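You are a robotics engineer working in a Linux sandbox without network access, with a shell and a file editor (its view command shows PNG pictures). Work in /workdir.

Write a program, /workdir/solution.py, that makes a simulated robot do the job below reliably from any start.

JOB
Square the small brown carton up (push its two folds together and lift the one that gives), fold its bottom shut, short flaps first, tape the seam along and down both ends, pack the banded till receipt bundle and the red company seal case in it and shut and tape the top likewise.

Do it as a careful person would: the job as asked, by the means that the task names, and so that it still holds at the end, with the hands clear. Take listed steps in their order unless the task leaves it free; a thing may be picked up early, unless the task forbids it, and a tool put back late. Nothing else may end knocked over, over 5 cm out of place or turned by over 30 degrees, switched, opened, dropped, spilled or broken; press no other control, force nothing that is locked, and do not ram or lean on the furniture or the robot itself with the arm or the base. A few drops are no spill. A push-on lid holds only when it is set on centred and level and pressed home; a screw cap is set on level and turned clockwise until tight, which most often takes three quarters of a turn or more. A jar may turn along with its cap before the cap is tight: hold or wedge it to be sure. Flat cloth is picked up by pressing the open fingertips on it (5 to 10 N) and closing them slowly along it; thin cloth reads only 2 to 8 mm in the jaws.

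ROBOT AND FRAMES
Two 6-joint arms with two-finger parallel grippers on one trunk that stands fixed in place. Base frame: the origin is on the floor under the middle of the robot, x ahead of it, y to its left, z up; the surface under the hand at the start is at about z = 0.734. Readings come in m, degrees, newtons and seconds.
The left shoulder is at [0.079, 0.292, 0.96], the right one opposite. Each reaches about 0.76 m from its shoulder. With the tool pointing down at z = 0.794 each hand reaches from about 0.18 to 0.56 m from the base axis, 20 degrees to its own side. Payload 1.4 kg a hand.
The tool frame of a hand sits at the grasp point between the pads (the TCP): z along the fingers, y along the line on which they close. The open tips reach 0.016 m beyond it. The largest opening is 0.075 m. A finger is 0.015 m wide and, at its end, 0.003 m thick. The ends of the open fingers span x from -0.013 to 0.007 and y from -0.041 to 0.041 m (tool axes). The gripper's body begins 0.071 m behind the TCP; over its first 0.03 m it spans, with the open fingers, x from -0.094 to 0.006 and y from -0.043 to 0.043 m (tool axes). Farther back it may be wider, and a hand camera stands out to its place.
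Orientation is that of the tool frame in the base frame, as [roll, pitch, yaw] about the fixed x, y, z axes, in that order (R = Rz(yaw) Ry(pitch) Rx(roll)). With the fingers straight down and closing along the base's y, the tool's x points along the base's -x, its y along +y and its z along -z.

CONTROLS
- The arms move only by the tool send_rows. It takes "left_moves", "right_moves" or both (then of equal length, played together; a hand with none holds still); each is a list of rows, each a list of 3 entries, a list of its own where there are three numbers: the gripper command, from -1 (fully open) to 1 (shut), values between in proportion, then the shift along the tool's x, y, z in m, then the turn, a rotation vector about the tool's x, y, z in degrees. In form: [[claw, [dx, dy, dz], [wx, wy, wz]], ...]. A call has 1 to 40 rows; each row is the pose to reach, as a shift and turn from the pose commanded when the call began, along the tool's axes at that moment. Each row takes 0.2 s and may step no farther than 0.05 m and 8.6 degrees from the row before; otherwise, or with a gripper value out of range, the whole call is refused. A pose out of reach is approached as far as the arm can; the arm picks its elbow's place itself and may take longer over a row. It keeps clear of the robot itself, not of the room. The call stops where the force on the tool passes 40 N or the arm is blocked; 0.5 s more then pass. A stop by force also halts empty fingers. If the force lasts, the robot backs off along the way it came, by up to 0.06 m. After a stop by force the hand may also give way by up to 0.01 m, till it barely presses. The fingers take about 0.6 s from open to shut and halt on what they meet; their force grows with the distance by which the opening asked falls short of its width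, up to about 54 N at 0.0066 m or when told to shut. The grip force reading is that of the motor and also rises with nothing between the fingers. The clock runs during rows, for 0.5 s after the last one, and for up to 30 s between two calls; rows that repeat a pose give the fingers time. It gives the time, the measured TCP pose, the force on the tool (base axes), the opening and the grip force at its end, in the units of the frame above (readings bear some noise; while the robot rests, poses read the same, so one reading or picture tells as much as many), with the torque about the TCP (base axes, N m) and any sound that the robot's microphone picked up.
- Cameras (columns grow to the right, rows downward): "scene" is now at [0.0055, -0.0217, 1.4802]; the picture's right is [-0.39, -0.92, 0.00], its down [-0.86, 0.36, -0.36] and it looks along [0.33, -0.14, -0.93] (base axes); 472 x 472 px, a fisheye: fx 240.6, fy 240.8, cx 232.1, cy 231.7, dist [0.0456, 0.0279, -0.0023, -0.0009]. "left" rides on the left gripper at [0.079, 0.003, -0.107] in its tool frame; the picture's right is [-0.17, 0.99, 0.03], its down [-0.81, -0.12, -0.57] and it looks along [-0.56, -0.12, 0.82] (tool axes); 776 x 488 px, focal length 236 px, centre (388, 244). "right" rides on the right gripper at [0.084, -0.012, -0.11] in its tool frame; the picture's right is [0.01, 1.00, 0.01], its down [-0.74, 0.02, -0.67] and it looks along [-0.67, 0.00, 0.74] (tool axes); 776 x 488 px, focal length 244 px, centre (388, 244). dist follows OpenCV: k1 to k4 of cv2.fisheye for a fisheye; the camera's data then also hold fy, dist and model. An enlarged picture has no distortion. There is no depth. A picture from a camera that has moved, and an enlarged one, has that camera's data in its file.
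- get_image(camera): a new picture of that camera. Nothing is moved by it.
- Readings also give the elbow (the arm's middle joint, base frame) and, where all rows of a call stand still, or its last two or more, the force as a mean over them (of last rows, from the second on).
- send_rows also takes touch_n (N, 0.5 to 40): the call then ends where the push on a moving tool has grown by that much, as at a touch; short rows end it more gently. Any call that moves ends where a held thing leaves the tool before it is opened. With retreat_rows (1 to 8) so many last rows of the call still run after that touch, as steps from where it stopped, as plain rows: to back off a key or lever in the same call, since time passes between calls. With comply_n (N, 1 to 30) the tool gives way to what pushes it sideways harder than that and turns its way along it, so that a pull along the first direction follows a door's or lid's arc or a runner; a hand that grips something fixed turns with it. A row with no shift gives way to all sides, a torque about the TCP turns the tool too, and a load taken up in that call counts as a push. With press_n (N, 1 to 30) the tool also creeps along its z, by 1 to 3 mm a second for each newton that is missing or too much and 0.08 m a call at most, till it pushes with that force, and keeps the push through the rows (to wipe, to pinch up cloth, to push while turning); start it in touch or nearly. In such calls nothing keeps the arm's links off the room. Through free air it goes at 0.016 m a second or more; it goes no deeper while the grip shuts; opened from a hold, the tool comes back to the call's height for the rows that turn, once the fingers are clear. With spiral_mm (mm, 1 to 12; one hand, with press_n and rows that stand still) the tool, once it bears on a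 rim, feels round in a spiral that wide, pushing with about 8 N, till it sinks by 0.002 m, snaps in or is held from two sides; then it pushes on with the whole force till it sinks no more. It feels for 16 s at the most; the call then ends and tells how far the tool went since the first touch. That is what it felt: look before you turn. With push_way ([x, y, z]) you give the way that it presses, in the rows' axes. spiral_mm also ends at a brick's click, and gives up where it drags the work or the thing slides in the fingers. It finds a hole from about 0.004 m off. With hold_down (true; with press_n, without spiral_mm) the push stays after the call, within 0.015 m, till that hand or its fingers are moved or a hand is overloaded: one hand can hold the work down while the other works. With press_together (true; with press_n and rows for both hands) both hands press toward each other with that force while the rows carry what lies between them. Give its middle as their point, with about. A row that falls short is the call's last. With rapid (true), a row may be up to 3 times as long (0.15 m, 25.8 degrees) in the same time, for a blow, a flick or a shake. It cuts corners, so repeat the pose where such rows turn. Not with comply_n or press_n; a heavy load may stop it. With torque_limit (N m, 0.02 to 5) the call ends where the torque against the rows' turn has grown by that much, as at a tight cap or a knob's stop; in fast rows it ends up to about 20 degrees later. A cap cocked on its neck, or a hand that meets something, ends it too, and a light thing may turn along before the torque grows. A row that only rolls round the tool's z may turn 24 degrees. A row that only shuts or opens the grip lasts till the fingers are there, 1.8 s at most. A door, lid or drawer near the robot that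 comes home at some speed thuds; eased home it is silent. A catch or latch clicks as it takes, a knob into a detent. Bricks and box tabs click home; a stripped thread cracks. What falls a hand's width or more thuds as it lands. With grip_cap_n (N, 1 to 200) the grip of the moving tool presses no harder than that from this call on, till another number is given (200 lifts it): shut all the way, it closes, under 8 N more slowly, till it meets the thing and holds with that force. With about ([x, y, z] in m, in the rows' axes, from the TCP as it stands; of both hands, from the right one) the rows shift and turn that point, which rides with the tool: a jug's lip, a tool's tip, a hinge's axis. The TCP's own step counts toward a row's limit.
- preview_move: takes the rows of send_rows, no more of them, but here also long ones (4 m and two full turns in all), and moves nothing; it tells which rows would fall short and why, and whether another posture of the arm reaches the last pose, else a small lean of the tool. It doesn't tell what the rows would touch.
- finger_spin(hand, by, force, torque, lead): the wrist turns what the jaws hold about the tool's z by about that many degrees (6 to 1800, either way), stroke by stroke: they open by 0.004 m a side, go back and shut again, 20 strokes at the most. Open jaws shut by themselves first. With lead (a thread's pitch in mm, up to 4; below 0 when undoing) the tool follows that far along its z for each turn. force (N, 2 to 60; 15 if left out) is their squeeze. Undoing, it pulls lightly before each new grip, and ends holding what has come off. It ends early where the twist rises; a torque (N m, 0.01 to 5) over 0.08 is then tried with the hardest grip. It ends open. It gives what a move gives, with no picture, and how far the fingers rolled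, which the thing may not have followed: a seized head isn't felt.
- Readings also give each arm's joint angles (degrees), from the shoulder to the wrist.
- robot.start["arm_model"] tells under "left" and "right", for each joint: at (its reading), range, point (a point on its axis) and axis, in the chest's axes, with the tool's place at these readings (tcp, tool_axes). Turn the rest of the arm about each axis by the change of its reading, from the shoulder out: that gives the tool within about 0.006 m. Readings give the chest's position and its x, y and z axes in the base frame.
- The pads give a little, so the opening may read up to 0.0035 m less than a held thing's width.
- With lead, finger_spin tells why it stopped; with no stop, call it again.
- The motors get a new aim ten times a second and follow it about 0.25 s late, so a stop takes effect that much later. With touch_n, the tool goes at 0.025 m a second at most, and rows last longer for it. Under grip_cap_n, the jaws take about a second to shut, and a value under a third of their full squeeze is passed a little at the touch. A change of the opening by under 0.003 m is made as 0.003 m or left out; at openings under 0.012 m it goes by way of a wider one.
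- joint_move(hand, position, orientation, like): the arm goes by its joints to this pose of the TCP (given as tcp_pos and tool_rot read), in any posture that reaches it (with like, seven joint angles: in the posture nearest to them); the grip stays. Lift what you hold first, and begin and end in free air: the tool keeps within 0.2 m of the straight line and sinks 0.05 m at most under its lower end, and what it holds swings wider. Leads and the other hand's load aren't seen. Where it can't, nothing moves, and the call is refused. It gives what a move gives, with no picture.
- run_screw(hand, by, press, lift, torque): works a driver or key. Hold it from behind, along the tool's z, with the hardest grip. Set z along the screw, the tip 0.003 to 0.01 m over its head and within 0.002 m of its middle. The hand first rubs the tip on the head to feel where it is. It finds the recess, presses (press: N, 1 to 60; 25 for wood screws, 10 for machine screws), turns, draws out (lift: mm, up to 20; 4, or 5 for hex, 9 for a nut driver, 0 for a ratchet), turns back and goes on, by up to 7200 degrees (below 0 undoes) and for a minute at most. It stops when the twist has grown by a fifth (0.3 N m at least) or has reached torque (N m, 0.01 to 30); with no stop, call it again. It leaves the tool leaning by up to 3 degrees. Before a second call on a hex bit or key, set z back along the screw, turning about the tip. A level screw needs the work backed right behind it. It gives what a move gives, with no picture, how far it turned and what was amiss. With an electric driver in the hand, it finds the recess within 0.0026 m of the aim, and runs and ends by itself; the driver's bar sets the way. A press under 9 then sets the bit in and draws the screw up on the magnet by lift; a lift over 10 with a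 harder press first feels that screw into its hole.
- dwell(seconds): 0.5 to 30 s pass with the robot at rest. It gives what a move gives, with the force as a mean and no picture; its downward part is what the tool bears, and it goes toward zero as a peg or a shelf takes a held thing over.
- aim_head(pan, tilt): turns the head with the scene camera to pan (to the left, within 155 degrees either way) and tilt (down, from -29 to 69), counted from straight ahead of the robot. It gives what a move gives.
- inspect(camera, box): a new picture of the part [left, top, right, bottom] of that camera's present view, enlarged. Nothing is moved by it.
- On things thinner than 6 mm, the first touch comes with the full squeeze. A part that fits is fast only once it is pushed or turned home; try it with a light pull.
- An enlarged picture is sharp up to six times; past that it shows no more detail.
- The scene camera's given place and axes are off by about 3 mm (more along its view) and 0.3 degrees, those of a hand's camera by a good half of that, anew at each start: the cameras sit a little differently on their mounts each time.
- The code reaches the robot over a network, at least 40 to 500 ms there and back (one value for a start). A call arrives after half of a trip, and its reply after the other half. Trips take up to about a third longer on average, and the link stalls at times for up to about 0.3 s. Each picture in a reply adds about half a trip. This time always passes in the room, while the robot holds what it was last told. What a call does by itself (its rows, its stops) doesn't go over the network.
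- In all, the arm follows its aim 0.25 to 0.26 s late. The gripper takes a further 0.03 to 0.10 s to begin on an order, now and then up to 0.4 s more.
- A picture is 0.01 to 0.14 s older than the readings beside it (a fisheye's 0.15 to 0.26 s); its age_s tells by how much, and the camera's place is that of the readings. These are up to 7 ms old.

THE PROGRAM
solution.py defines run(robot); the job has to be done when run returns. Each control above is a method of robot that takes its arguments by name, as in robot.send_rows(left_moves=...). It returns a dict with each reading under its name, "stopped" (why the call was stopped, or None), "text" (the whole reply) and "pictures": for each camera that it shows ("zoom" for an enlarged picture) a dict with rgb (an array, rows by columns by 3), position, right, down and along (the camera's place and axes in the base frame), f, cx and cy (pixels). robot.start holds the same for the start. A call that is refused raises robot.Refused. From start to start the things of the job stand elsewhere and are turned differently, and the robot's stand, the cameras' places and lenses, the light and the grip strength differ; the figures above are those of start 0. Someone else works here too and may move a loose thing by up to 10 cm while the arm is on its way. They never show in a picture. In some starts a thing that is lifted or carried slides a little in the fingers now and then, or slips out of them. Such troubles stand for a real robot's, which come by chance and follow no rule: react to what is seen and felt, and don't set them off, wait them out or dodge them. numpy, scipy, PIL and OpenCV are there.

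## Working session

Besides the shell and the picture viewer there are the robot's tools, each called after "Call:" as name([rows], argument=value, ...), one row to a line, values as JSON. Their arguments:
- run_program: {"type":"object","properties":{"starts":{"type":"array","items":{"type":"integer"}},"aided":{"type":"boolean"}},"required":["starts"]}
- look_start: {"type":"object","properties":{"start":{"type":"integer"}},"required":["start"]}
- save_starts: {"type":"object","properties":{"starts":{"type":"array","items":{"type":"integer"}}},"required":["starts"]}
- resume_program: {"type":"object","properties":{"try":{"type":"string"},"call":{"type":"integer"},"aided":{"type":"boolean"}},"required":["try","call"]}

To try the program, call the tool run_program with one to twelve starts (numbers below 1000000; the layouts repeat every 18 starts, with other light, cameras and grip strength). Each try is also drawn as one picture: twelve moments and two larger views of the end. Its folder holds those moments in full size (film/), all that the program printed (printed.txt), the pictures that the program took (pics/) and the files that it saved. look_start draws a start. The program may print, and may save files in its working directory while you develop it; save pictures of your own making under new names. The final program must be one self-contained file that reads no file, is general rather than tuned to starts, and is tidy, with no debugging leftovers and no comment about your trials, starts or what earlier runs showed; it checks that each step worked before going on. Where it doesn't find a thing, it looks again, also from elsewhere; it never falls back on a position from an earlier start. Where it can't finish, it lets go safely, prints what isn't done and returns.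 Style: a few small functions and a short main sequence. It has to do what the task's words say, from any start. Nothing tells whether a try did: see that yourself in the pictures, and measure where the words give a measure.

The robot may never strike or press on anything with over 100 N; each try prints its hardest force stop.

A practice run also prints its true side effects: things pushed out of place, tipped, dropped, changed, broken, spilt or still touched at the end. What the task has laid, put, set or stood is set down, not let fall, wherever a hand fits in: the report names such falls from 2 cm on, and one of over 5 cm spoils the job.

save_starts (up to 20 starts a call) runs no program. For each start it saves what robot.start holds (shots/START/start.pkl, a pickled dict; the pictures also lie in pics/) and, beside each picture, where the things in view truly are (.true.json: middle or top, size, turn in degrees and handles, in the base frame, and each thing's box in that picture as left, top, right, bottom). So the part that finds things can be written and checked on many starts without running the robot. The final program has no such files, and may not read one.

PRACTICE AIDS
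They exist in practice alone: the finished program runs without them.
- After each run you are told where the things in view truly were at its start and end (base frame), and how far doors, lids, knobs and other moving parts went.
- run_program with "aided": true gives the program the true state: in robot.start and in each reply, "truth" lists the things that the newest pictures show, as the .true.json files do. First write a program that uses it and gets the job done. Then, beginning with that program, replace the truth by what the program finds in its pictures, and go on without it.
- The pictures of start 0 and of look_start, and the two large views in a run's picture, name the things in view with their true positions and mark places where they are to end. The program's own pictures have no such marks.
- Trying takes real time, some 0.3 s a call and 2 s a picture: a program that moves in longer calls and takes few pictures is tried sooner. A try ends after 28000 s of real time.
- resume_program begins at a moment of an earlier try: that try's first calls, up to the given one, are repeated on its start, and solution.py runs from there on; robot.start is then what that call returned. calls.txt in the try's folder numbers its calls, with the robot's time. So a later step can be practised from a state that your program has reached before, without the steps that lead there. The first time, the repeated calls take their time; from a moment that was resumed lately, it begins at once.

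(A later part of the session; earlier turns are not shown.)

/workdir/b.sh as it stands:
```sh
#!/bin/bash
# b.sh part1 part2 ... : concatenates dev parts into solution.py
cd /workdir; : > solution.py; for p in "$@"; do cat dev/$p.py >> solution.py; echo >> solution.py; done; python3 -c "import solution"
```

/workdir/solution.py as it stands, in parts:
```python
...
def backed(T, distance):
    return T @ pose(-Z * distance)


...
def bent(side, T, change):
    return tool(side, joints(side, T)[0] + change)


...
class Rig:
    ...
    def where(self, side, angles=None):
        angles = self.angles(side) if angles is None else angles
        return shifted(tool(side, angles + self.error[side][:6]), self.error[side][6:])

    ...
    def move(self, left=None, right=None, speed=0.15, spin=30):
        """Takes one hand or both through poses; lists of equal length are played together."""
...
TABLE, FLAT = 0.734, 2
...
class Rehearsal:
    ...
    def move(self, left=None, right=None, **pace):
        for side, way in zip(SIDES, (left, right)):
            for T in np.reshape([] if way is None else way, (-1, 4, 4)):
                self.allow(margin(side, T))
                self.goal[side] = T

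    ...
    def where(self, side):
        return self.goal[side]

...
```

```bash
cd /workdir && sed -n 1010,1514p solution.py
```

```text
    return easiest_of('left', grips, lambda grip: on_item(*grip))


def pick_up(job, item):
    item, *tilt = grip_on(item)
    job.jaws['left'] = min(WIDE, item.width + 0.03)
    job.approach(item, left=on_item(item, *tilt)[0])
    hover, pick = on_item(placed(item, job.seen_from('left', item)), *tilt)
    job.move(left=[hover, pick], speed=0.06)
    job.take(left=item.width)
    return hover, pick


def bring_near(job, item, place):
    over, down = on_item(placed(item, place), grip_on(item)[1])
    job.move(left=[pick_up(job, item)[0], over], speed=0.1)
    job.check_hold(left=item.width)
    job.move(left=down, speed=0.06)
    job.grip(left=WIDE)
    job.move(left=over)


def pack(job, item, carton, floor):
    """Sets a thing into the carton, across its middle, with the hand's camera above the flaps."""
    def inside(lean, up):
        edge = pose([-item.width / 2, up / 20, floor + up], rot(Y, -lean))
        T = edge @ hand([item.width / 2, -0.031, item.height - GRIP_DEPTH], Y, -10)
        return [ground(carton) @ above(T, max(0, 0.183 - at(T, BRACKET)[2]))]

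    def aloft(T, slack):
        T = pose(T[:3, 3], bent('left', T, [0, 0, 0, -slack, 0, 0])[:3, :3])
        return [above(T, carton.z + 0.225 - at(T @ inv(pick), shape(item)[0])[:, 2].min())]

    hover, pick = pick_up(job, item)
    mouth, place = (easiest('left', (inside(lean, up) for lean in range(0, 41, 2)))[0] for up in (0.13, 0))
    *way, over = (easiest('left', (aloft(T, slack) for slack in range(0, 31, 5)))[0] for T in arc('left', hover, mouth))
    job.move(left=[hover, *way], speed=0.12)
    try:
        job.approach(carton, left=over)
    except Trouble:
        job.check_hold(left=item.width)
        job.move(left=[*way[::-1], hover, pick], speed=0.08)
        raise
    job.check_hold(left=item.width)
    job.move(left=[bent('left', T, job.lag('left', over)) for T in (mouth, place)], speed=0.06)
    release = job.let_down if isinstance(item, Bundle) else job.grip
    release(left=min(WIDE, job.opening('left') + 0.022))
    job.move(left=[mouth, over], speed=0.1)


def centre(job, carton):
    """Shuts the jaws once on the upper of the goods, in the middle of the carton."""
    over, down = (ground(carton) @ hand([0, -0.031, height], Y, pitch) for height, pitch in ((0.21, 8), (0.064, -10)))
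    job.jaws['right'] = WIDE
    job.approach(carton, right=over)
    job.move(right=bent('right', down, job.lag('right', over)), speed=0.07)
    job.grip(right=0)
    job.grip(right=WIDE)
    job.move(right=over, speed=0.1)


def hold_shut(job, carton):
    """Presses both long flaps down, with one finger of the left hand on each."""
    def across(state, pitch):
        return middle(state) @ hand([-0.06, 0, TOP], X, pitch)

    pitch = easiest_of('left', PITCHES[1:], lambda p: hovering([across(carton, p)], 0.09))
    job.jaws['left'] = WIDE
    job.approach(carton, left=above(across(carton, pitch), 0.09) @ pose(Y * 0.02))
    job.move(left=above(across(carton, pitch), 0.075), speed=0.04)
    down = across(job.seen_from('left', carton), pitch)
    job.move(left=[above(down, 0.065), down, loaded('left', down, -16 * Z)], speed=0.05)
    held = placed(carton, job.seen_from('scene', carton))
    job.require(is_at(held, carton, 0.012, 6) and abs(job.where('left') - down)[2, 3] < 0.018, 'the flaps are not both down')


# ---------------------------------------------------------------- places

def patch(start, end, half_width):
    return np.array(list(product(np.linspace(start, end, 11), np.linspace(-half_width, half_width, 7), [0])))


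FLAT_ROOM, LYING_ROOM = patch(-0.18, 0.18, 0.125), patch(-0.21, 0.3, 0.125)
STANDING_ROOM, GUN_ROOM, ITEM_ROOM = patch(-0.107, 0.107, 0.077), patch(-0.15, 0.15, 0.06), patch(-0.07, 0.07, 0.045)


class Rehearsal:
    """Stands in for the robot and notes how near their limits the moves would take the arms."""

    gun_weight, gun_grip = GUN_WEIGHT, WORK_GRIP

    def __init__(self, floor):
        self.floor, self.ease, self.jaws, self.goal = floor, np.inf, {}, {}

    def allow(self, leeway):
        self.ease = min(self.ease, leeway)
        if self.ease <= self.floor:
            raise Trouble('there is a better place')

    def move(self, left=None, right=None, **pace):
        for side, way in zip(SIDES, (left, right)):
            for T in np.reshape([] if way is None else way, (-1, 4, 4)):
                self.allow(margin(side, T))
                self.goal[side] = T

    def approach(self, thing, left=None, right=None):
        self.move(left, right)

    def where(self, side):
        return self.goal[side]

    def lag(self, side, T):
        return np.zeros(6)

    def opening(self, side):
        return 0

    def roller(self, carton):
        return np.zeros(3)

    def seen_from(self, side, thing):
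        return thing

    swing = move

    def __getattr__(self, name):
        return lambda *args, **kwargs: None


def distances(mask):
    """For each cell, how deep it lies in the mask; below 0 outside."""
    inner, outer = (cv2.distanceTransform(np.uint8(m), cv2.DIST_L2, 5) for m in (mask, ~mask))
    return (inner - outer) * CELL


def room_of(thing, room):
    return silhouette(GRID.shape, [cells(at(ground(thing), room))]) > 0


def best_place(wish, turns, room, top, taken, moves):
    """A place near the wish with room around it and the moves within reach."""
    clear, inside, best = distances(~taken), distances(top > 0), (-30, wish)
    steps = np.arange(-0.24, 0.25, 0.01)
    for cost, dx, dy, turn in sorted((np.linalg.norm(np.multiply(d, [25, 25, 0.1])), *d) for d in product(steps, steps, turns)):
        place = wish._replace(x=wish.x + dx, y=wish.y + dy, yaw=wish.yaw + turn)
        whole, core = cells(at(ground(place), [[room], [room * 0.45]]))
        space = min(400 * sample(clear, whole).min(), 300 * sample(inside, core).min(), 6)
        with suppress(Trouble):
            rehearsal = Rehearsal(best[0] + cost + 0.5)
            rehearsal.allow(space)
            moves(rehearsal, place)
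            best = rehearsal.ease - cost, place
    return best[1]


def past_shoulder(carton):
    """How far the seam points past the left shoulder. The gun's handle needs that room beside the left arm."""
    return at(inv(ground(carton)), BASE['left'])[1]


def work_standing(job, place):
    job.allow(150 * (past_shoulder(place) - 0.035))
    for carton in (place._replace(under=90), place):
        tape(job, carton)
        fold(job, carton, (LEFT, RIGHT), 165)
        fold(job, carton, (BACK, FRONT), 90)
        for flap in range(4):
            draw(job, carton, place, flap, CREASING)
    pack(job, Bundle(0.4, 0.2, place.z), place._replace(under=90), 0.01)
    centre(job, place)
    true_up(job, place._replace(skew=60), place)


def work_lying(job, place, standing):
    stand_up(job, place._replace(skew=60), standing)
    square(job, place)
    carry(job, standing, place, 90)


def work_gun(job, place):
    for grip in (WORK_GRIP, CARRY_GRIP):
        lift_gun(job, place, grip)


def plan(picture, carton, gun):
    """Where the carton is to stand and to lie, and where the gun is to wait."""
    top, bare = table_top(picture, carton.z)
    by_gun = grown(silhouette(top.shape, shadows(picture, gun)) | room_of(gun, GUN_ROOM), 15)
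    taken = opened(top > (bare | by_gun | grown(silhouette(top.shape, shadows(picture, carton)), 3)), 7)
    standing = best_place(Carton(0.43, -0.14, carton.z, -45, 0, 90), range(-8, 3, 2), STANDING_ROOM, top,
                          taken | room_of(gun, GUN_ROOM), work_standing)
    lying = best_place(Carton(*standing[:3], -100), range(-30, 31, 10), LYING_ROOM, top, taken,
                       lambda job, place: work_lying(job, place, standing))
    taken |= room_of(carton, FLAT_ROOM) | room_of(lying, LYING_ROOM) | room_of(standing, FLAT_ROOM)
    return standing, lying, best_place(Gun(0.42, -0.56, gun.z, 40), range(-30, 31, 10), GUN_ROOM, top, taken, work_gun)


def nearer_place(picture, carton, item):
    """A bare spot where a thing can be set down as it is held, and taken anew with an upright hand."""
    (top, bare), pitch = table_top(picture, carton.z), grip_on(item)[1]
    return best_place(placed(item, (0.38, 0.25, carton.z, 0)), range(-60, 61, 30), ITEM_ROOM, top,
                      opened(top > bare, 7) | room_of(carton, FLAT_ROOM),
                      lambda job, place: job.move(left=[on_item(place, pitch), on_item(place, 0)]))


# ---------------------------------------------------------------- the job

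class Job(Rig):
    """The arms, the cameras and what is known of the things."""

    def __init__(self, robot):
        super().__init__(robot)
        self.eye, self.gun_weight = Eye(self), GUN_WEIGHT
        self.gun_grip = self.first_seen_grip = WORK_GRIP
        self.carton = self.standing = self.lying = self.gun = self.gun_home = self.gun_stand = None

    def approach(self, thing, left=None, right=None):
        """Goes near a thing and makes sure that it is still there; where the arms hide it, they make way once."""
        back = dict(self.goal)
        self.swing(left, right)
        if not self.eye.still_there(thing):
            self.swing(**back)
            if not self.eye.still_there(thing):
                raise Trouble(f'the {name_of(thing)} has been moved')
            self.swing(left, right)

    def attempt(self, moves, *args):
        """Makes the moves and clears the view. Tells whether they went through."""
        try:
            moves(self, *args)
            self.park()
            return True
        except Trouble as trouble:
            print(f'{moves.__name__}: {trouble}')
            self.let_go()
            return False

    def let_go(self):
        self.grip(**{s: min(WIDE, self.opening(s) + 0.012) for s in SIDES})
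        for side in SIDES:
            self.restart(side)
            with suppress(Trouble):
                self.move(**{side: easiest(side, [[backed(self.where(side), d)] for d in (0.1, 0.05, 0)])})
                self.swing(**{side: bent(side, self.goal[side], [0, -15, 0, 0, 0, 0])})
        self.park()

    def weigh_gun(self, aim, point):
        """Corrects the gun's weight by how far its middle, a point of the tool, hangs below its aim."""
        give = levers('right', joints('right', aim)[0], point)[:, 2] ** 2 @ (1 / STIFFNESS)
        self.gun_weight = np.clip(self.gun_weight + (at(aim, point) - at(self.where('right'), point))[2] / give, 2, 9)

    def learn_grip(self):
        self.gun_grip, self.first_seen_grip = WORK_GRIP, self.eye.seen_grip(WORK_GRIP)

    def look_at_gun(self):
        """Allows for how far the gun has sagged or slid in the fingers since they took it."""
        self.gun_grip = WORK_GRIP @ inv(self.first_seen_grip) @ self.eye.seen_grip(self.first_seen_grip)

    def roller(self, carton):
        """Where the gun's roller is, from the middle of the carton."""
        return at(inv(middle(carton)) @ self.where('right') @ inv(self.gun_grip), ROLLER)

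    def seen_from(self, camera, thing):
        _, share, seen = fit(self.eye.picture(camera) if camera in SIDES else self.eye.zoom(thing), thing)
        return seen if share > 0.4 else thing

    def see_carton(self, *guesses):
        self.carton = self.eye.find([self.carton, *guesses], range(-45, 46, 5))
        return self.carton

    def see_gun(self, *guesses):
        self.gun = self.eye.find([self.gun, *guesses], range(-180, 180, 6))
        return self.gun

    def see_item(self, item):
        return self.eye.find([search(self.eye.picture(), type(item)(*item[:3]), range(0, 180, 8), 0.15)], range(0, 180, 8))


def tries(count):
    yield from range(count)
    raise Trouble(f'{count} tries have failed')


def calibrate(job):
    """Finds the flat carton and sets the arms and cameras right by pictures of it."""
    job.park()
    for _ in tries(3):
        guess = search(job.eye.picture(), Carton(0.4, -0.1, TABLE, -90), range(-85, 90, 5), 1)
        carton = job.eye.find([guess._replace(z=TABLE + rise) for rise in (-0.02, -0.01, 0, 0.01)], range(-45, 46, 5))
        pictures = [job.eye.zoom(carton)]
        for side in SIDES:
            pictures += job.eye.look_round(side, carton, 8)
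        if job.eye.still_there(carton):
            job.carton, share = job.eye.calibrate(pictures, carton)
            if share > 0.4:
                return


def choose_places(job):
    overview = job.eye.picture()
    job.gun = search(overview, Gun(0.45, -0.55, job.carton.z, 0), range(-180, 180, 6), 0.3)
    job.gun_home = job.see_gun()
    job.standing, job.lying, job.gun_stand = plan(overview, job.see_carton(), job.gun)


def carry_gun(job, place):
    lift_gun(job, job.gun, CARRY_GRIP)
    set_gun(job, place, CARRY_GRIP)


def put_gun(job, place):
    for _ in tries(5):
        if is_at(job.see_gun(place), place, 0.025, 8):
            return
        job.attempt(carry_gun, place)


def get_ready(job):
    calibrate(job)
    choose_places(job)
    put_gun(job, job.gun_stand)


def square_up(job):
    carton = job.see_carton()
    for _ in tries(14):
        if is_at(carton, job.lying, 0.02, 8):
            job.attempt(square, carton)
            job.carton, *guesses = (carton._replace(skew=skew) for skew in (6, 30, 60))
        else:
            job.attempt(slide, carton, job.lying)
            guesses = [placed(carton, job.lying)]
        carton = job.see_carton(*guesses)
        if carton.skew > 40:
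            return


def stand(job):
    for _ in tries(4):
        place = placed(job.carton, job.standing, tip=0, back=-12)
        if job.see_carton(place).tip == 0:
            return
        job.attempt(stand_up, job.carton, place)


def make_true(job):
    for _ in tries(4):
        if abs(job.see_carton(placed(job.carton, job.standing, skew=90)).skew - 90) < 4:
            return
        job.attempt(true_up, job.carton, job.standing)


def with_flaps(carton, flaps, angle):
    return carton._replace(**{carton._fields[6 + flap]: angle for flap in flaps})


def in_place(job):
    """The standing carton, put back first if it has strayed from its place."""
    for _ in range(3):
        carton = job.see_carton()
        if is_at(carton, job.standing, 0.022, 9) and past_shoulder(carton) > 0.012:
            return carton
        if carton.back < 65:
            job.attempt(draw, carton, job.standing, BACK, [carton.back])
        else:
            job.attempt(carry, carton, job.standing, 0)
    return job.see_carton()


def crease(job, flaps):
    """Breaks the creases of those flaps that still stand upright. Tells whether that has worked."""
    for flap in flaps:
        if job.carton[6 + flap] < 13:
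            if job.attempt(draw, job.carton, job.standing, flap, CREASING):
                job.carton = with_flaps(job.carton, [flap], CREASING[-1])
            if job.see_carton()[6 + flap] < 13:
                return False
    return True


def fold_pair(job, flaps, push_to, rest):
    """Pushes two facing flaps in. Tells whether that has worked."""
    done = crease(job, flaps) and job.attempt(fold, in_place(job), flaps, push_to)
    job.carton = with_flaps(job.carton, flaps if done else [], rest)
    job.see_carton()
    return done


def fold_shut(job):
    """The short flaps are pushed well past level, or they would spring back and bar the long ones."""
    for _ in tries(6):
        if fold_pair(job, (LEFT, RIGHT), 165, 90) and fold_pair(job, (BACK, FRONT), 90, 46):
            return


def use_gun(job, carton, offset):
    lift_gun(job, job.gun, WORK_GRIP)
    try:
        tape(job, carton, offset)
    finally:
        set_gun(job, job.gun_stand, WORK_GRIP)


def is_taped(job, carton):
    """Whether most of the tape's width is more orange than the card beside it, all along the seam and down both ends."""
    def covered(picture, points):
        seen = placed(carton, fit(picture, carton)[2])
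        frame = middle(seen if is_at(seen, carton, 0.015, 4) else carton)
        lanes = at(frame, [np.add(points, Y * across) for across in (-0.045, 0.045, *np.linspace(-0.014, 0.014, 5))])
        red, yellow, _ = tints(picture)
        orange = sample(2 * red + yellow, project(picture, lanes))
        return (np.median(orange[2:], 0) - orange[:2].max(0) > 0.14).all()

    end = np.array([[0.107, 0, TOP - down] for down in (0.019, 0.036, 0.054)])
    if not covered(job.eye.zoom(carton), [*end * [-1, 1, 1], *np.linspace([-0.095, 0, TOP], [0.095, 0, TOP], 20)]):
        return False
    job.jaws['right'] = WIDE
    job.swing(right=middle(carton) @ hand([0.18, -0.07, 0.09], unit(Y - X), 20, -15))
    picture = job.eye.picture('right')
    job.park()
    return covered(picture, end)


def tape_seam(job):
    """Where a pass leaves gaps, the next one runs a little to one side."""
    for count in tries(6):
        put_gun(job, job.gun_stand)
        job.attempt(use_gun, in_place(job), (0, 0.008, -0.008)[count % 3])
        if is_taped(job, job.see_carton(with_flaps(job.carton, range(4), 90))):
            return


def turn_over(job):
    lying = job.lying._replace(skew=90, under=90)
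    for _ in tries(4):
        if job.see_carton(lying).tip:
            return
        job.attempt(carry, job.carton, lying, 90)


def is_packed(job, item):
    """Whether the thing shows through the carton's mouth."""
    picture = job.eye.zoom(job.see_carton())
    rim = at(middle(job.carton), list(product((-0.09, 0.09), (-0.06, 0.06), [HINGES[FRONT] + FLAP])))
    mouth, whole = (covered_by(picture, pieces) for pieces in ([rim], shape(placed(item, job.carton))))
    share = ((colour_of(item)(picture) - brown(picture))[mouth] > 0.6).sum() / whole.sum()
    return share > 0.1


def pack_item(job, item, floor):
    """A thing that only a slanting hand reaches would hang askew in the carton, so it is brought nearer first."""
    for count in tries(6):
        item = job.see_item(item)
        if grip_on(item)[1] > 10 * count:
            place = nearer_place(job.eye.picture(), job.carton, item)
            item = place if job.attempt(bring_near, item, place) else item
        else:
            job.attempt(pack, item, in_place(job), floor)
            if is_packed(job, item):
                return item


def pack_goods(job):
    tray, floor = search(job.eye.picture(), Tray(0.5, 0.2, job.carton.z), range(0, 180, 8), 0.25), 2 * CARD
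    red = tints(job.eye.zoom(tray))[0]
    job.eye.red = np.median(red[red > 0.35])
    for kind in (Bundle, Case):
        floor += pack_item(job, kind(tray.x, tray.y, tray.z + 0.004), floor).height


def centre_goods(job):
    """Creasing the short flaps shakes the goods, and off the middle they would bar one of them."""
    for _ in tries(5):
        if crease(job, (LEFT, RIGHT)) and job.attempt(centre, in_place(job)):
            return


def return_gun(job):
    put_gun(job, job.gun_home)


STEPS = {'find the things': [get_ready],
         'square the carton up': [square_up, stand, make_true],
         'fold the bottom shut': [fold_shut],
         'tape the bottom': [tape_seam],
         'pack the goods': [turn_over, stand, pack_goods],
         'fold the top shut': [centre_goods, fold_shut],
         'tape the top': [tape_seam],
         'put the tape gun back': [return_gun]}


def run(robot):
    job, to_do = Job(robot), list(STEPS)
    try:
        while to_do:
            for step in STEPS[to_do[0]]:
                step(job)
            to_do.pop(0)
    except Exception as trouble:
        with suppress(Exception):
            job.let_go()
            if job.gun_home:
                return_gun(job)
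                to_do.pop()
        print(f'Given up: {trouble}. Not done: {", ".join(to_do)}.')
```

```bash
cd /workdir && cat e.sh final.sh && ./e.sh all <<'E'
rep('eye','''        return spread + [0, 15 * (thing.skew > FLAT and not thing.under)] + ([0] * 5 if thing.tip else [8, 1, 8 * (thing.back < 30), 1, 0])
''','''        flaps = [0] * 5 if thing.tip else [8, 1, 8 * (thing.back < 30), 1, 0]
        return spread + [0, 15 * (thing.skew > FLAT and not thing.under)] + flaps
''')
rep('moves','''        job.move(left=[job.where('left'), backed(job.where('left'), 0.02), bent('left', beside, [0, -10, 0, 0, 0, 0])], speed=0.08)
''','''        pressing = job.where('left')
        job.move(left=[pressing, backed(pressing, 0.02), bent('left', beside, [0, -10, 0, 0, 0, 0])], speed=0.08)
''')
E
./final.sh; awk 'length>130{print FILENAME": "FNR": "length}' solution.py; wc -l solution.py; python3 -c "import solution"; cp -r dev dev_128; md5sum solution.py
```

```text
#!/bin/bash
# e.sh part <<EOF python using put()/rep() EOF : edit, then build with the test part
cd /workdir; (echo "import sys; sys.path+=['tools']; from sub import *"; cat) | python3 - && ./b.sh geo eye moves plan job dbg3 ${1:-t1}
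#!/bin/bash
# final.sh : builds the clean solution.py (no debug parts, no note calls)
cd /workdir; python3 - <<'P'
import re
text = '\n\n\n'.join(open(f'dev/{p}.py').read().strip('\n') for p in 'geo eye moves plan job'.split()) + '\n'
open('solution.py', 'w').write(re.sub(r'(?m)^ *note\(.*\n', '', text))
P
python3 -c "import solution"; python3 -m pyflakes solution.py 2>/dev/null; wc solution.py
 1516  8138 66824 solution.py
1516 solution.py
530cd736c5a9be62036590fee0de23d6  solution.py
```

Call:
run_program(starts=[228,229,230,231,232,233])

```text
start 228: the program ran to its end; ended at 1230 s after 561 calls; force stops 0; side effects: none; picture: runs/128_start228/film.png
truly, at the start (base frame, m): small brown carton middle [0.396, 0.0, 0.738], turned -90.0 degrees; banded till receipt bundle middle [0.459, 0.316, 0.761], turned 58.0 degrees; small brown carton inside top [0.352, 0.0, 0.815], turned -90.0 degrees; red company seal case middle [0.366, 0.337, 0.755], turned 81.0 degrees; red tape gun middle [0.381, -0.451, 0.765], turned 17.0 degrees; small brown carton right wall middle [0.397, -0.18, 0.741], turned to 2.0 degrees (shut 90.0, open 0.0); small brown carton right bottom flap middle [0.312, -0.18, 0.741], turned to -0.0 degrees (shut 90.0, open 0.0); small brown carton right top flap middle [0.482, -0.18, 0.741], turned to -0.0 degrees (shut 90.0, open 0.0); small brown carton back wall middle [0.397, -0.15, 0.747], turned to 178.0 degrees (shut 90.0, open 0.0); small brown carton back bottom flap middle [0.308, -0.15, 0.747], turned to 0.0 degrees (shut 90.0, open 0.0); small brown carton back top flap middle [0.486, -0.149, 0.747], turned to 0.0 degrees (shut 90.0, open 0.0); outgoing goods tray middle [0.437, 0.282, 0.742], turned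 104.0 degrees
truly, at the end (base frame, m): red company seal case middle [0.449, -0.129, 0.798], turned -136.0 degrees; outgoing goods tray middle [0.437, 0.282, 0.742], turned 104.0 degrees
truly, parts that move: small brown carton right wall turns from 90 (shut) to 0 (open) degrees: 2 at the start, 2 to 134.6 on the way, 87.4 at the end; small brown carton right bottom flap turns from 90 (shut) to 0 (open) degrees: -0 at the start, -0 to 164.1 on the way, 90.8 at the end; small brown carton right top flap turns from 90 (shut) to 0 (open) degrees: -0 at the start, -0 to 165.4 on the way, 94.6 at the end; small brown carton back wall turns from 90 (shut) to 0 (open) degrees: 178 at the start, 45.4 to 178 on the way, 92.6 at the end; small brown carton back bottom flap turns from 90 (shut) to 0 (open) degrees: 0 at the start, -13.3 to 90.4 on the way, 90.1 at the end; small brown carton back top flap turns from 90 (shut) to 0 (open) degrees: 0 at the start, -6.3 to 87.5 on the way, 47.3 at the end; small brown carton left top flap turns from 90 (shut) to 0 (open) degrees: 0 at the start, -1.4 to 162.8 on the way, 94.7 at the end; small brown carton left wall turns from 90 (shut) to 0 (open) degrees: 2 at the start, 2 to 134.6 on the way, 87.4 at the end
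carry_gun: stopped in row 4 (right hand): the held thing left the tool; the commanded pose is now the measured one
use_gun: the right hand does not hold what it should
carry_gun: a place is out of reach
carry_gun: a place is out of reach
carry_gun: a place is out of reach
carry_gun: a place is out of reach
carry_gun: a place is out of reach
carry_gun: a place is out of reach
carry_gun: a place is out of reach
carry_gun: a place is out of reach
carry_gun: a place is out of reach
carry_gun: a place is out of reach
Given up: 5 tries have failed. Not done: tape the top, put the tape gun back.

start 229: the program ran to its end; ended at 1155 s after 464 calls; force stops 0; side effects: none; picture: runs/128_start229/film.png
truly, at the start (base frame, m): small brown carton middle [0.501, -0.122, 0.74], turned -102.0 degrees; banded till receipt bundle middle [0.462, 0.118, 0.762], turned 135.0 degrees; small brown carton inside top [0.458, -0.113, 0.817], turned -102.0 degrees; red company seal case middle [0.538, 0.187, 0.755], turned -95.0 degrees; small brown carton back bottom flap middle [0.382, -0.249, 0.749], turned to 0.0 degrees (shut 90.0, open 0.0); small brown carton front bottom flap middle [0.415, -0.103, 0.74], turned to 0.0 degrees (shut 90.0, open 0.0); small brown carton back wall middle [0.469, -0.269, 0.749], turned to 178.0 degrees (shut 90.0, open 0.0); small brown carton left bottom flap middle [0.425, -0.074, 0.747], turned to 0.0 degrees (shut 90.0, open 0.0); small brown carton left wall middle [0.508, -0.093, 0.747], turned to 2.0 degrees (shut 90.0, open 0.0); small brown carton back top flap middle [0.556, -0.288, 0.749], turned to 0.0 degrees (shut 90.0, open 0.0); small brown carton front top flap middle [0.588, -0.141, 0.74], turned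 to 0.0 degrees (shut 90.0, open 0.0); small brown carton left top flap middle [0.591, -0.111, 0.747], turned to 0.0 degrees (shut 90.0, open 0.0); outgoing goods tray middle [0.482, 0.189, 0.744], turned -61.0 degrees; red tape gun middle [0.592, -0.464, 0.767], turned -10.0 degrees
truly, at the end (base frame, m): small brown carton middle [0.489, -0.079, 0.791], turned -42.0 degrees; red company seal case middle [0.437, -0.142, 0.796], turned -133.0 degrees
truly, parts that move: small brown carton back bottom flap turns from 90 (shut) to 0 (open) degrees: 0 at the start, -12.9 to 90.5 on the way, 90 at the end; small brown carton front bottom flap turns from 90 (shut) to 0 (open) degrees: 0 at the start, -5.7 to 90.4 on the way, 90.1 at the end; small brown carton back wall turns from 90 (shut) to 0 (open) degrees: 178 at the start, 45.1 to 178 on the way, 92.6 at the end; small brown carton left bottom flap turns from 90 (shut) to 0 (open) degrees: 0 at the start, 0 to 162.5 on the way, 90.5 at the end; small brown carton left wall turns from 90 (shut) to 0 (open) degrees: 2 at the start, 2 to 134.9 on the way, 87.4 at the end; small brown carton back top flap turns from 90 (shut) to 0 (open) degrees: 0 at the start, -1.1 to 90.4 on the way, 90.3 at the end; small brown carton front top flap turns from 90 (shut) to 0 (open) degrees: 0 at the start, -14.2 to 90.4 on the way, 90.4 at the end; small brown carton left top flap turns from 90 (shut) to 0 (open) degrees: 0 at the start, -1.4 to 161.8 on the way, 94.8 at the end

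start 230: the program ran to its end; ended at 1080 s after 466 calls; force stops 0; side effects: none; picture: runs/128_start230/film.png
truly, at the start (base frame, m): small brown carton middle [0.408, -0.127, 0.738], turned -98.0 degrees; banded till receipt bundle middle [0.442, 0.266, 0.762], turned -10.0 degrees; small brown carton inside top [0.364, -0.121, 0.815], turned -98.0 degrees; red company seal case middle [0.451, 0.162, 0.753], turned 87.0 degrees; small brown carton left bottom flap middle [0.328, -0.085, 0.744], turned to 0.0 degrees (shut 90.0, open 0.0); small brown carton front bottom flap middle [0.32, -0.114, 0.738], turned to 0.0 degrees (shut 90.0, open 0.0); small brown carton left wall middle [0.412, -0.098, 0.744], turned to 2.0 degrees (shut 90.0, open 0.0); small brown carton back bottom flap middle [0.299, -0.263, 0.747], turned to 0.0 degrees (shut 90.0, open 0.0); small brown carton back wall middle [0.386, -0.276, 0.747], turned to 178.0 degrees (shut 90.0, open 0.0); small brown carton left top flap middle [0.497, -0.11, 0.744], turned to 0.0 degrees (shut 90.0, open 0.0); small brown carton front top flap middle [0.496, -0.14, 0.738], turned to 0.0 degrees (shut 90.0, open 0.0); small brown carton back top flap middle [0.474, -0.288, 0.747], turned to 0.0 degrees (shut 90.0, open 0.0); carton leaflet middle [0.702, -0.152, 0.869], turned -80.0 degrees; outgoing goods tray middle [0.489, 0.218, 0.742], turned -172.0 degrees
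truly, at the end (base frame, m): small brown carton middle [0.49, -0.087, 0.789], turned -45.0 degrees; red company seal case middle [0.429, -0.151, 0.797], turned 47.0 degrees
truly, parts that move: small brown carton left bottom flap turns from 90 (shut) to 0 (open) degrees: 0 at the start, 0 to 164.5 on the way, 90.2 at the end; small brown carton front bottom flap turns from 90 (shut) to 0 (open) degrees: 0 at the start, -6.5 to 90.4 on the way, 90.2 at the end; small brown carton left wall turns from 90 (shut) to 0 (open) degrees: 2 at the start, 2 to 135 on the way, 87.5 at the end; small brown carton back bottom flap turns from 90 (shut) to 0 (open) degrees: 0 at the start, -12.4 to 90.4 on the way, 90.1 at the end; small brown carton back wall turns from 90 (shut) to 0 (open) degrees: 178 at the start, 45 to 178 on the way, 92.5 at the end; small brown carton left top flap turns from 90 (shut) to 0 (open) degrees: 0 at the start, -1.4 to 163.7 on the way, 94.2 at the end; small brown carton front top flap turns from 90 (shut) to 0 (open) degrees: 0 at the start, -13.5 to 90.4 on the way, 90.4 at the end; small brown carton back top flap turns from 90 (shut) to 0 (open) degrees: 0 at the start, 0 to 90.4 on the way, 90.3 at the end

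start 231: the program ran to its end; ended at 1145 s after 519 calls; force stops 0; side effects: none; picture: runs/128_start231/film.png
truly, at the start (base frame, m): small brown carton middle [0.493, -0.146, 0.732], turned -100.0 degrees; banded till receipt bundle middle [0.547, 0.153, 0.754], turned -25.0 degrees; small brown carton inside top [0.449, -0.138, 0.808], turned -100.0 degrees; red company seal case middle [0.527, 0.079, 0.747], turned 132.0 degrees; small brown carton back bottom flap middle [0.378, -0.278, 0.741], turned to 0.0 degrees (shut 90.0, open 0.0); small brown carton front bottom flap middle [0.405, -0.13, 0.732], turned to 0.0 degrees (shut 90.0, open 0.0); small brown carton left bottom flap middle [0.414, -0.101, 0.738], turned to 0.0 degrees (shut 90.0, open 0.0); small brown carton back wall middle [0.466, -0.294, 0.741], turned to 178.0 degrees (shut 90.0, open 0.0); small brown carton left wall middle [0.498, -0.117, 0.738], turned to 2.0 degrees (shut 90.0, open 0.0); small brown carton back top flap middle [0.553, -0.31, 0.741], turned to 0.0 degrees (shut 90.0, open 0.0); small brown carton front top flap middle [0.58, -0.162, 0.732], turned to 0.0 degrees (shut 90.0, open 0.0); small brown carton left top flap middle [0.582, -0.132, 0.738], turned to 0.0 degrees (shut 90.0, open 0.0); outgoing goods tray middle [0.579, 0.116, 0.736], turned -169.0 degrees
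truly, at the end (base frame, m): small brown carton middle [0.49, -0.096, 0.782], turned -47.0 degrees; red company seal case middle [0.433, -0.152, 0.788], turned -138.0 degrees
truly, parts that move: small brown carton back bottom flap turns from 90 (shut) to 0 (open) degrees: 0 at the start, -14 to 90.5 on the way, 90.1 at the end; small brown carton front bottom flap turns from 90 (shut) to 0 (open) degrees: 0 at the start, -2.9 to 90.4 on the way, 90.1 at the end; small brown carton left bottom flap turns from 90 (shut) to 0 (open) degrees: 0 at the start, 0 to 163.6 on the way, 90 at the end; small brown carton back wall turns from 90 (shut) to 0 (open) degrees: 178 at the start, 45 to 178 on the way, 92.6 at the end; small brown carton left wall turns from 90 (shut) to 0 (open) degrees: 2 at the start, 2 to 135 on the way, 87.4 at the end; small brown carton back top flap turns from 90 (shut) to 0 (open) degrees: 0 at the start, 0 to 90.4 on the way, 90.3 at the end; small brown carton front top flap turns from 90 (shut) to 0 (open) degrees: 0 at the start, -14.7 to 90.4 on the way, 90.4 at the end; small brown carton left top flap turns from 90 (shut) to 0 (open) degrees: 0 at the start, -1.4 to 163.7 on the way, 94.6 at the end
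use_gun: stopped in row 4 (right hand): the held thing left the tool; the commanded pose is now the measured one

start 232: the program ran to its end; ended at 1291 s after 473 calls; force stops 0; side effects: none; picture: runs/128_start232/film.png
truly, at the start (base frame, m): small brown carton middle [0.387, -0.13, 0.74], turned -79.0 degrees; banded till receipt bundle middle [0.37, 0.154, 0.764], turned -89.0 degrees; small brown carton inside top [0.343, -0.139, 0.817], turned -79.0 degrees; red company seal case middle [0.463, 0.125, 0.755], turned 166.0 degrees; small brown carton left wall middle [0.381, -0.101, 0.746], turned to 2.0 degrees (shut 90.0, open 0.0); small brown carton left bottom flap middle [0.298, -0.118, 0.746], turned to 0.0 degrees (shut 90.0, open 0.0); small brown carton front bottom flap middle [0.3, -0.148, 0.74], turned to 0.0 degrees (shut 90.0, open 0.0); small brown carton back wall middle [0.417, -0.277, 0.749], turned to 178.0 degrees (shut 90.0, open 0.0); small brown carton back bottom flap middle [0.33, -0.295, 0.749], turned to 0.0 degrees (shut 90.0, open 0.0); small brown carton left top flap middle [0.464, -0.084, 0.746], turned to 0.0 degrees (shut 90.0, open 0.0); small brown carton front top flap middle [0.474, -0.113, 0.74], turned to 0.0 degrees (shut 90.0, open 0.0); small brown carton back top flap middle [0.504, -0.26, 0.749], turned to 0.0 degrees (shut 90.0, open 0.0); carton leaflet middle [0.686, -0.171, 0.871], turned -96.0 degrees; outgoing goods tray middle [0.406, 0.19, 0.744], turned -84.0 degrees
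truly, at the end (base frame, m): small brown carton middle [0.495, -0.091, 0.791], turned -44.0 degrees; red company seal case middle [0.434, -0.154, 0.798], turned -133.0 degrees; red tape gun middle [0.436, -0.577, 0.767], turned -46.0 degrees
truly, parts that move: small brown carton left wall turns from 90 (shut) to 0 (open) degrees: 2 at the start, 2 to 129.2 on the way, 87.4 at the end; small brown carton left bottom flap turns from 90 (shut) to 0 (open) degrees: 0 at the start, 0 to 162.5 on the way, 90.4 at the end; small brown carton front bottom flap turns from 90 (shut) to 0 (open) degrees: 0 at the start, -5.3 to 90.4 on the way, 90.1 at the end; small brown carton back wall turns from 90 (shut) to 0 (open) degrees: 178 at the start, 50.8 to 178 on the way, 92.6 at the end; small brown carton back bottom flap turns from 90 (shut) to 0 (open) degrees: 0 at the start, -14.3 to 90.6 on the way, 90.1 at the end; small brown carton left top flap turns from 90 (shut) to 0 (open) degrees: 0 at the start, -1.4 to 163 on the way, 96.1 at the end; small brown carton front top flap turns from 90 (shut) to 0 (open) degrees: 0 at the start, -14.6 to 90.5 on the way, 90.5 at the end; small brown carton back top flap turns from 90 (shut) to 0 (open) degrees: 0 at the start, -1.7 to 90.5 on the way, 90.4 at the end

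start 233: the program ran to its end; ended at 1223 s after 586 calls; force stops 0; side effects: none; picture: runs/128_start233/film.png
truly, at the start (base frame, m): small brown carton middle [0.518, -0.227, 0.735], turned -129.0 degrees; banded till receipt bundle middle [0.57, 0.044, 0.758], turned 22.0 degrees; small brown carton inside top [0.483, -0.199, 0.812], turned -129.0 degrees; red company seal case middle [0.563, 0.125, 0.751], turned -142.0 degrees; small brown carton back bottom flap middle [0.354, -0.287, 0.745], turned to 0.0 degrees (shut 90.0, open 0.0); small brown carton back wall middle [0.423, -0.343, 0.745], turned to 178.0 degrees (shut 90.0, open 0.0); small brown carton front bottom flap middle [0.449, -0.171, 0.735], turned to 0.0 degrees (shut 90.0, open 0.0); small brown carton left bottom flap middle [0.471, -0.15, 0.742], turned to 0.0 degrees (shut 90.0, open 0.0); small brown carton left wall middle [0.537, -0.204, 0.742], turned to 2.0 degrees (shut 90.0, open 0.0); small brown carton back top flap middle [0.492, -0.399, 0.745], turned to 0.0 degrees (shut 90.0, open 0.0); small brown carton front top flap middle [0.587, -0.283, 0.735], turned to 0.0 degrees (shut 90.0, open 0.0); small brown carton left top flap middle [0.603, -0.257, 0.742], turned to 0.0 degrees (shut 90.0, open 0.0)
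truly, at the end (base frame, m): small brown carton middle [0.486, -0.106, 0.786], turned -43.0 degrees; red company seal case middle [0.43, -0.166, 0.791], turned -131.0 degrees; small brown carton back top flap middle [0.406, -0.202, 0.862], turned to 48.1 degrees (shut 90.0, open 0.0)
truly, parts that move: small brown carton back bottom flap turns from 90 (shut) to 0 (open) degrees: 0 at the start, -13.2 to 90.4 on the way, 90.1 at the end; small brown carton back wall turns from 90 (shut) to 0 (open) degrees: 178 at the start, 45 to 178 on the way, 92.6 at the end; small brown carton front bottom flap turns from 90 (shut) to 0 (open) degrees: 0 at the start, -6.8 to 90.3 on the way, 90.1 at the end; small brown carton left bottom flap turns from 90 (shut) to 0 (open) degrees: 0 at the start, 0 to 161.8 on the way, 89.8 at the end; small brown carton left wall turns from 90 (shut) to 0 (open) degrees: 2 at the start, 2 to 135 on the way, 87.4 at the end; small brown carton back top flap turns from 90 (shut) to 0 (open) degrees: 0 at the start, -0.4 to 90.4 on the way, 48.1 at the end; small brown carton front top flap turns from 90 (shut) to 0 (open) degrees: 0 at the start, -14.2 to 90.4 on the way, 49.5 at the end; small brown carton left top flap turns from 90 (shut) to 0 (open) degrees: 0 at the start, -1.4 to 162.7 on the way, 93.8 at the end
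use_gun: stopped in row 1 (right hand): the held thing left the tool; the commanded pose is now the measured one
use_gun: the right hand does not hold what it should
carry_gun: a place is out of reach
carry_gun: a place is out of reach
carry_gun: a place is out of reach
carry_gun: a place is out of reach
carry_gun: a place is out of reach
carry_gun: a place is out of reach
carry_gun: a place is out of reach
carry_gun: a place is out of reach
carry_gun: a place is out of reach
carry_gun: a place is out of reach
Given up: 5 tries have failed. Not done: tape the top, put the tape gun back.
```

```bash
cd /workdir && ls runs/128_start228 runs/128_start228/film && ls runs/128_start228/pics | tail -60 && cat runs/128_start228/printed.txt && tail -150 runs/128_start228/calls.txt | head -90
```

```text
runs/128_start228:
calls.txt
film
film.png
pics
printed.txt
solution.py

runs/128_start228/film:
00_0s.png
01_25s.png
02_84s.png
03_125s.png
04_209s.png
05_329s.png
06_461s.png
07_718s.png
08_790s.png
09_880s.png
10_1084s.png
11_1230s.png
416_zoom.json
416_zoom.png
419_zoom.json
419_zoom.png
425_zoom.json
425_zoom.png
427_zoom.json
427_zoom.png
434_zoom.json
434_zoom.png
436_zoom.json
436_zoom.png
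452_zoom.json
452_zoom.png
454_zoom.json
454_zoom.png
461_zoom.json
461_zoom.png
464_zoom.json
464_zoom.png
471_zoom.json
471_zoom.png
472_zoom.json
472_zoom.png
474_zoom.json
474_zoom.png
489_zoom.json
489_zoom.png
490_zoom.json
490_zoom.png
492_zoom.json
492_zoom.png
494_zoom.json
494_zoom.png
498_right.json
498_right.png
513_zoom.json
513_zoom.png
514_zoom.json
514_zoom.png
515_zoom.json
515_zoom.png
524_zoom.json
524_zoom.png
534_zoom.json
534_zoom.png
543_zoom.json
543_zoom.png
552_zoom.json
552_zoom.png
570_zoom.json
570_zoom.png
579_zoom.json
579_zoom.png
588_zoom.json
588_zoom.png
597_zoom.json
597_zoom.png
607_zoom.json
607_zoom.png
carry_gun: stopped in row 4 (right hand): the held thing left the tool; the commanded pose is now the measured one
use_gun: the right hand does not hold what it should
carry_gun: a place is out of reach
carry_gun: a place is out of reach
carry_gun: a place is out of reach
carry_gun: a place is out of reach
carry_gun: a place is out of reach
carry_gun: a place is out of reach
carry_gun: a place is out of reach
carry_gun: a place is out of reach
carry_gun: a place is out of reach
carry_gun: a place is out of reach
Given up: 5 tries have failed. Not done: tape the top, put the tape gun back.
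412 971.6 s inspect
413 978.1 s send_rows
414 978.3 s inspect
415 980.4 s send_rows
416 982.0 s send_rows
417 987.3 s send_rows
418 988.8 s send_rows
419 990.5 s send_rows
420 996.8 s send_rows
421 997.0 s inspect
422 997.3 s inspect
423 1003.3 s send_rows
424 1003.5 s inspect
425 1005.7 s send_rows
426 1007.4 s send_rows
427 1008.7 s send_rows
428 1009.9 s send_rows
429 1011.2 s send_rows
430 1012.5 s send_rows
431 1013.8 s send_rows
432 1015.0 s send_rows
433 1016.3 s send_rows
434 1017.9 s send_rows
435 1019.0 s send_rows
436 1020.1 s send_rows
437 1023.4 s send_rows
438 1029.1 s send_rows
439 1029.3 s inspect
440 1029.7 s inspect
441 1030.0 s inspect
442 1034.9 s send_rows
443 1035.0 s inspect
444 1037.0 s send_rows
445 1038.5 s send_rows
446 1039.7 s dwell
447 1039.8 s get_image
448 1041.4 s send_rows
449 1042.9 s send_rows
450 1044.2 s send_rows
451 1047.1 s send_rows
452 1047.9 s joint_move
453 1048.9 s joint_move
454 1050.3 s send_rows
455 1051.2 s joint_move
456 1052.3 s send_rows
457 1055.4 s send_rows
458 1056.2 s joint_move
459 1057.9 s send_rows
460 1061.0 s send_rows
461 1064.1 s send_rows
462 1064.2 s inspect
463 1064.8 s inspect
464 1065.1 s inspect
465 1066.8 s send_rows
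466 1067.7 s joint_move
467 1068.8 s send_rows
468 1072.0 s send_rows
469 1072.9 s joint_move
470 1074.0 s send_rows
471 1077.0 s send_rows
472 1080.1 s send_rows
473 1080.3 s inspect
474 1082.3 s send_rows
475 1083.4 s joint_move
476 1084.5 s send_rows
477 1087.6 s send_rows
478 1088.5 s joint_move
479 1089.5 s send_rows
480 1092.6 s send_rows
481 1095.7 s send_rows
482 1095.9 s inspect
483 1097.5 s send_rows
484 1098.4 s joint_move
485 1099.5 s send_rows
486 1102.6 s send_rows
487 1103.5 s joint_move
488 1104.6 s send_rows
489 1107.7 s send_rows
490 1110.8 s send_rows
491 1111.0 s inspect
492 1112.7 s send_rows
493 1113.5 s joint_move
494 1114.6 s send_rows
495 1117.7 s send_rows
496 1118.6 s joint_move
497 1119.7 s send_rows
498 1122.7 s send_rows
499 1125.8 s send_rows
500 1126.0 s inspect
501 1127.7 s send_rows
```

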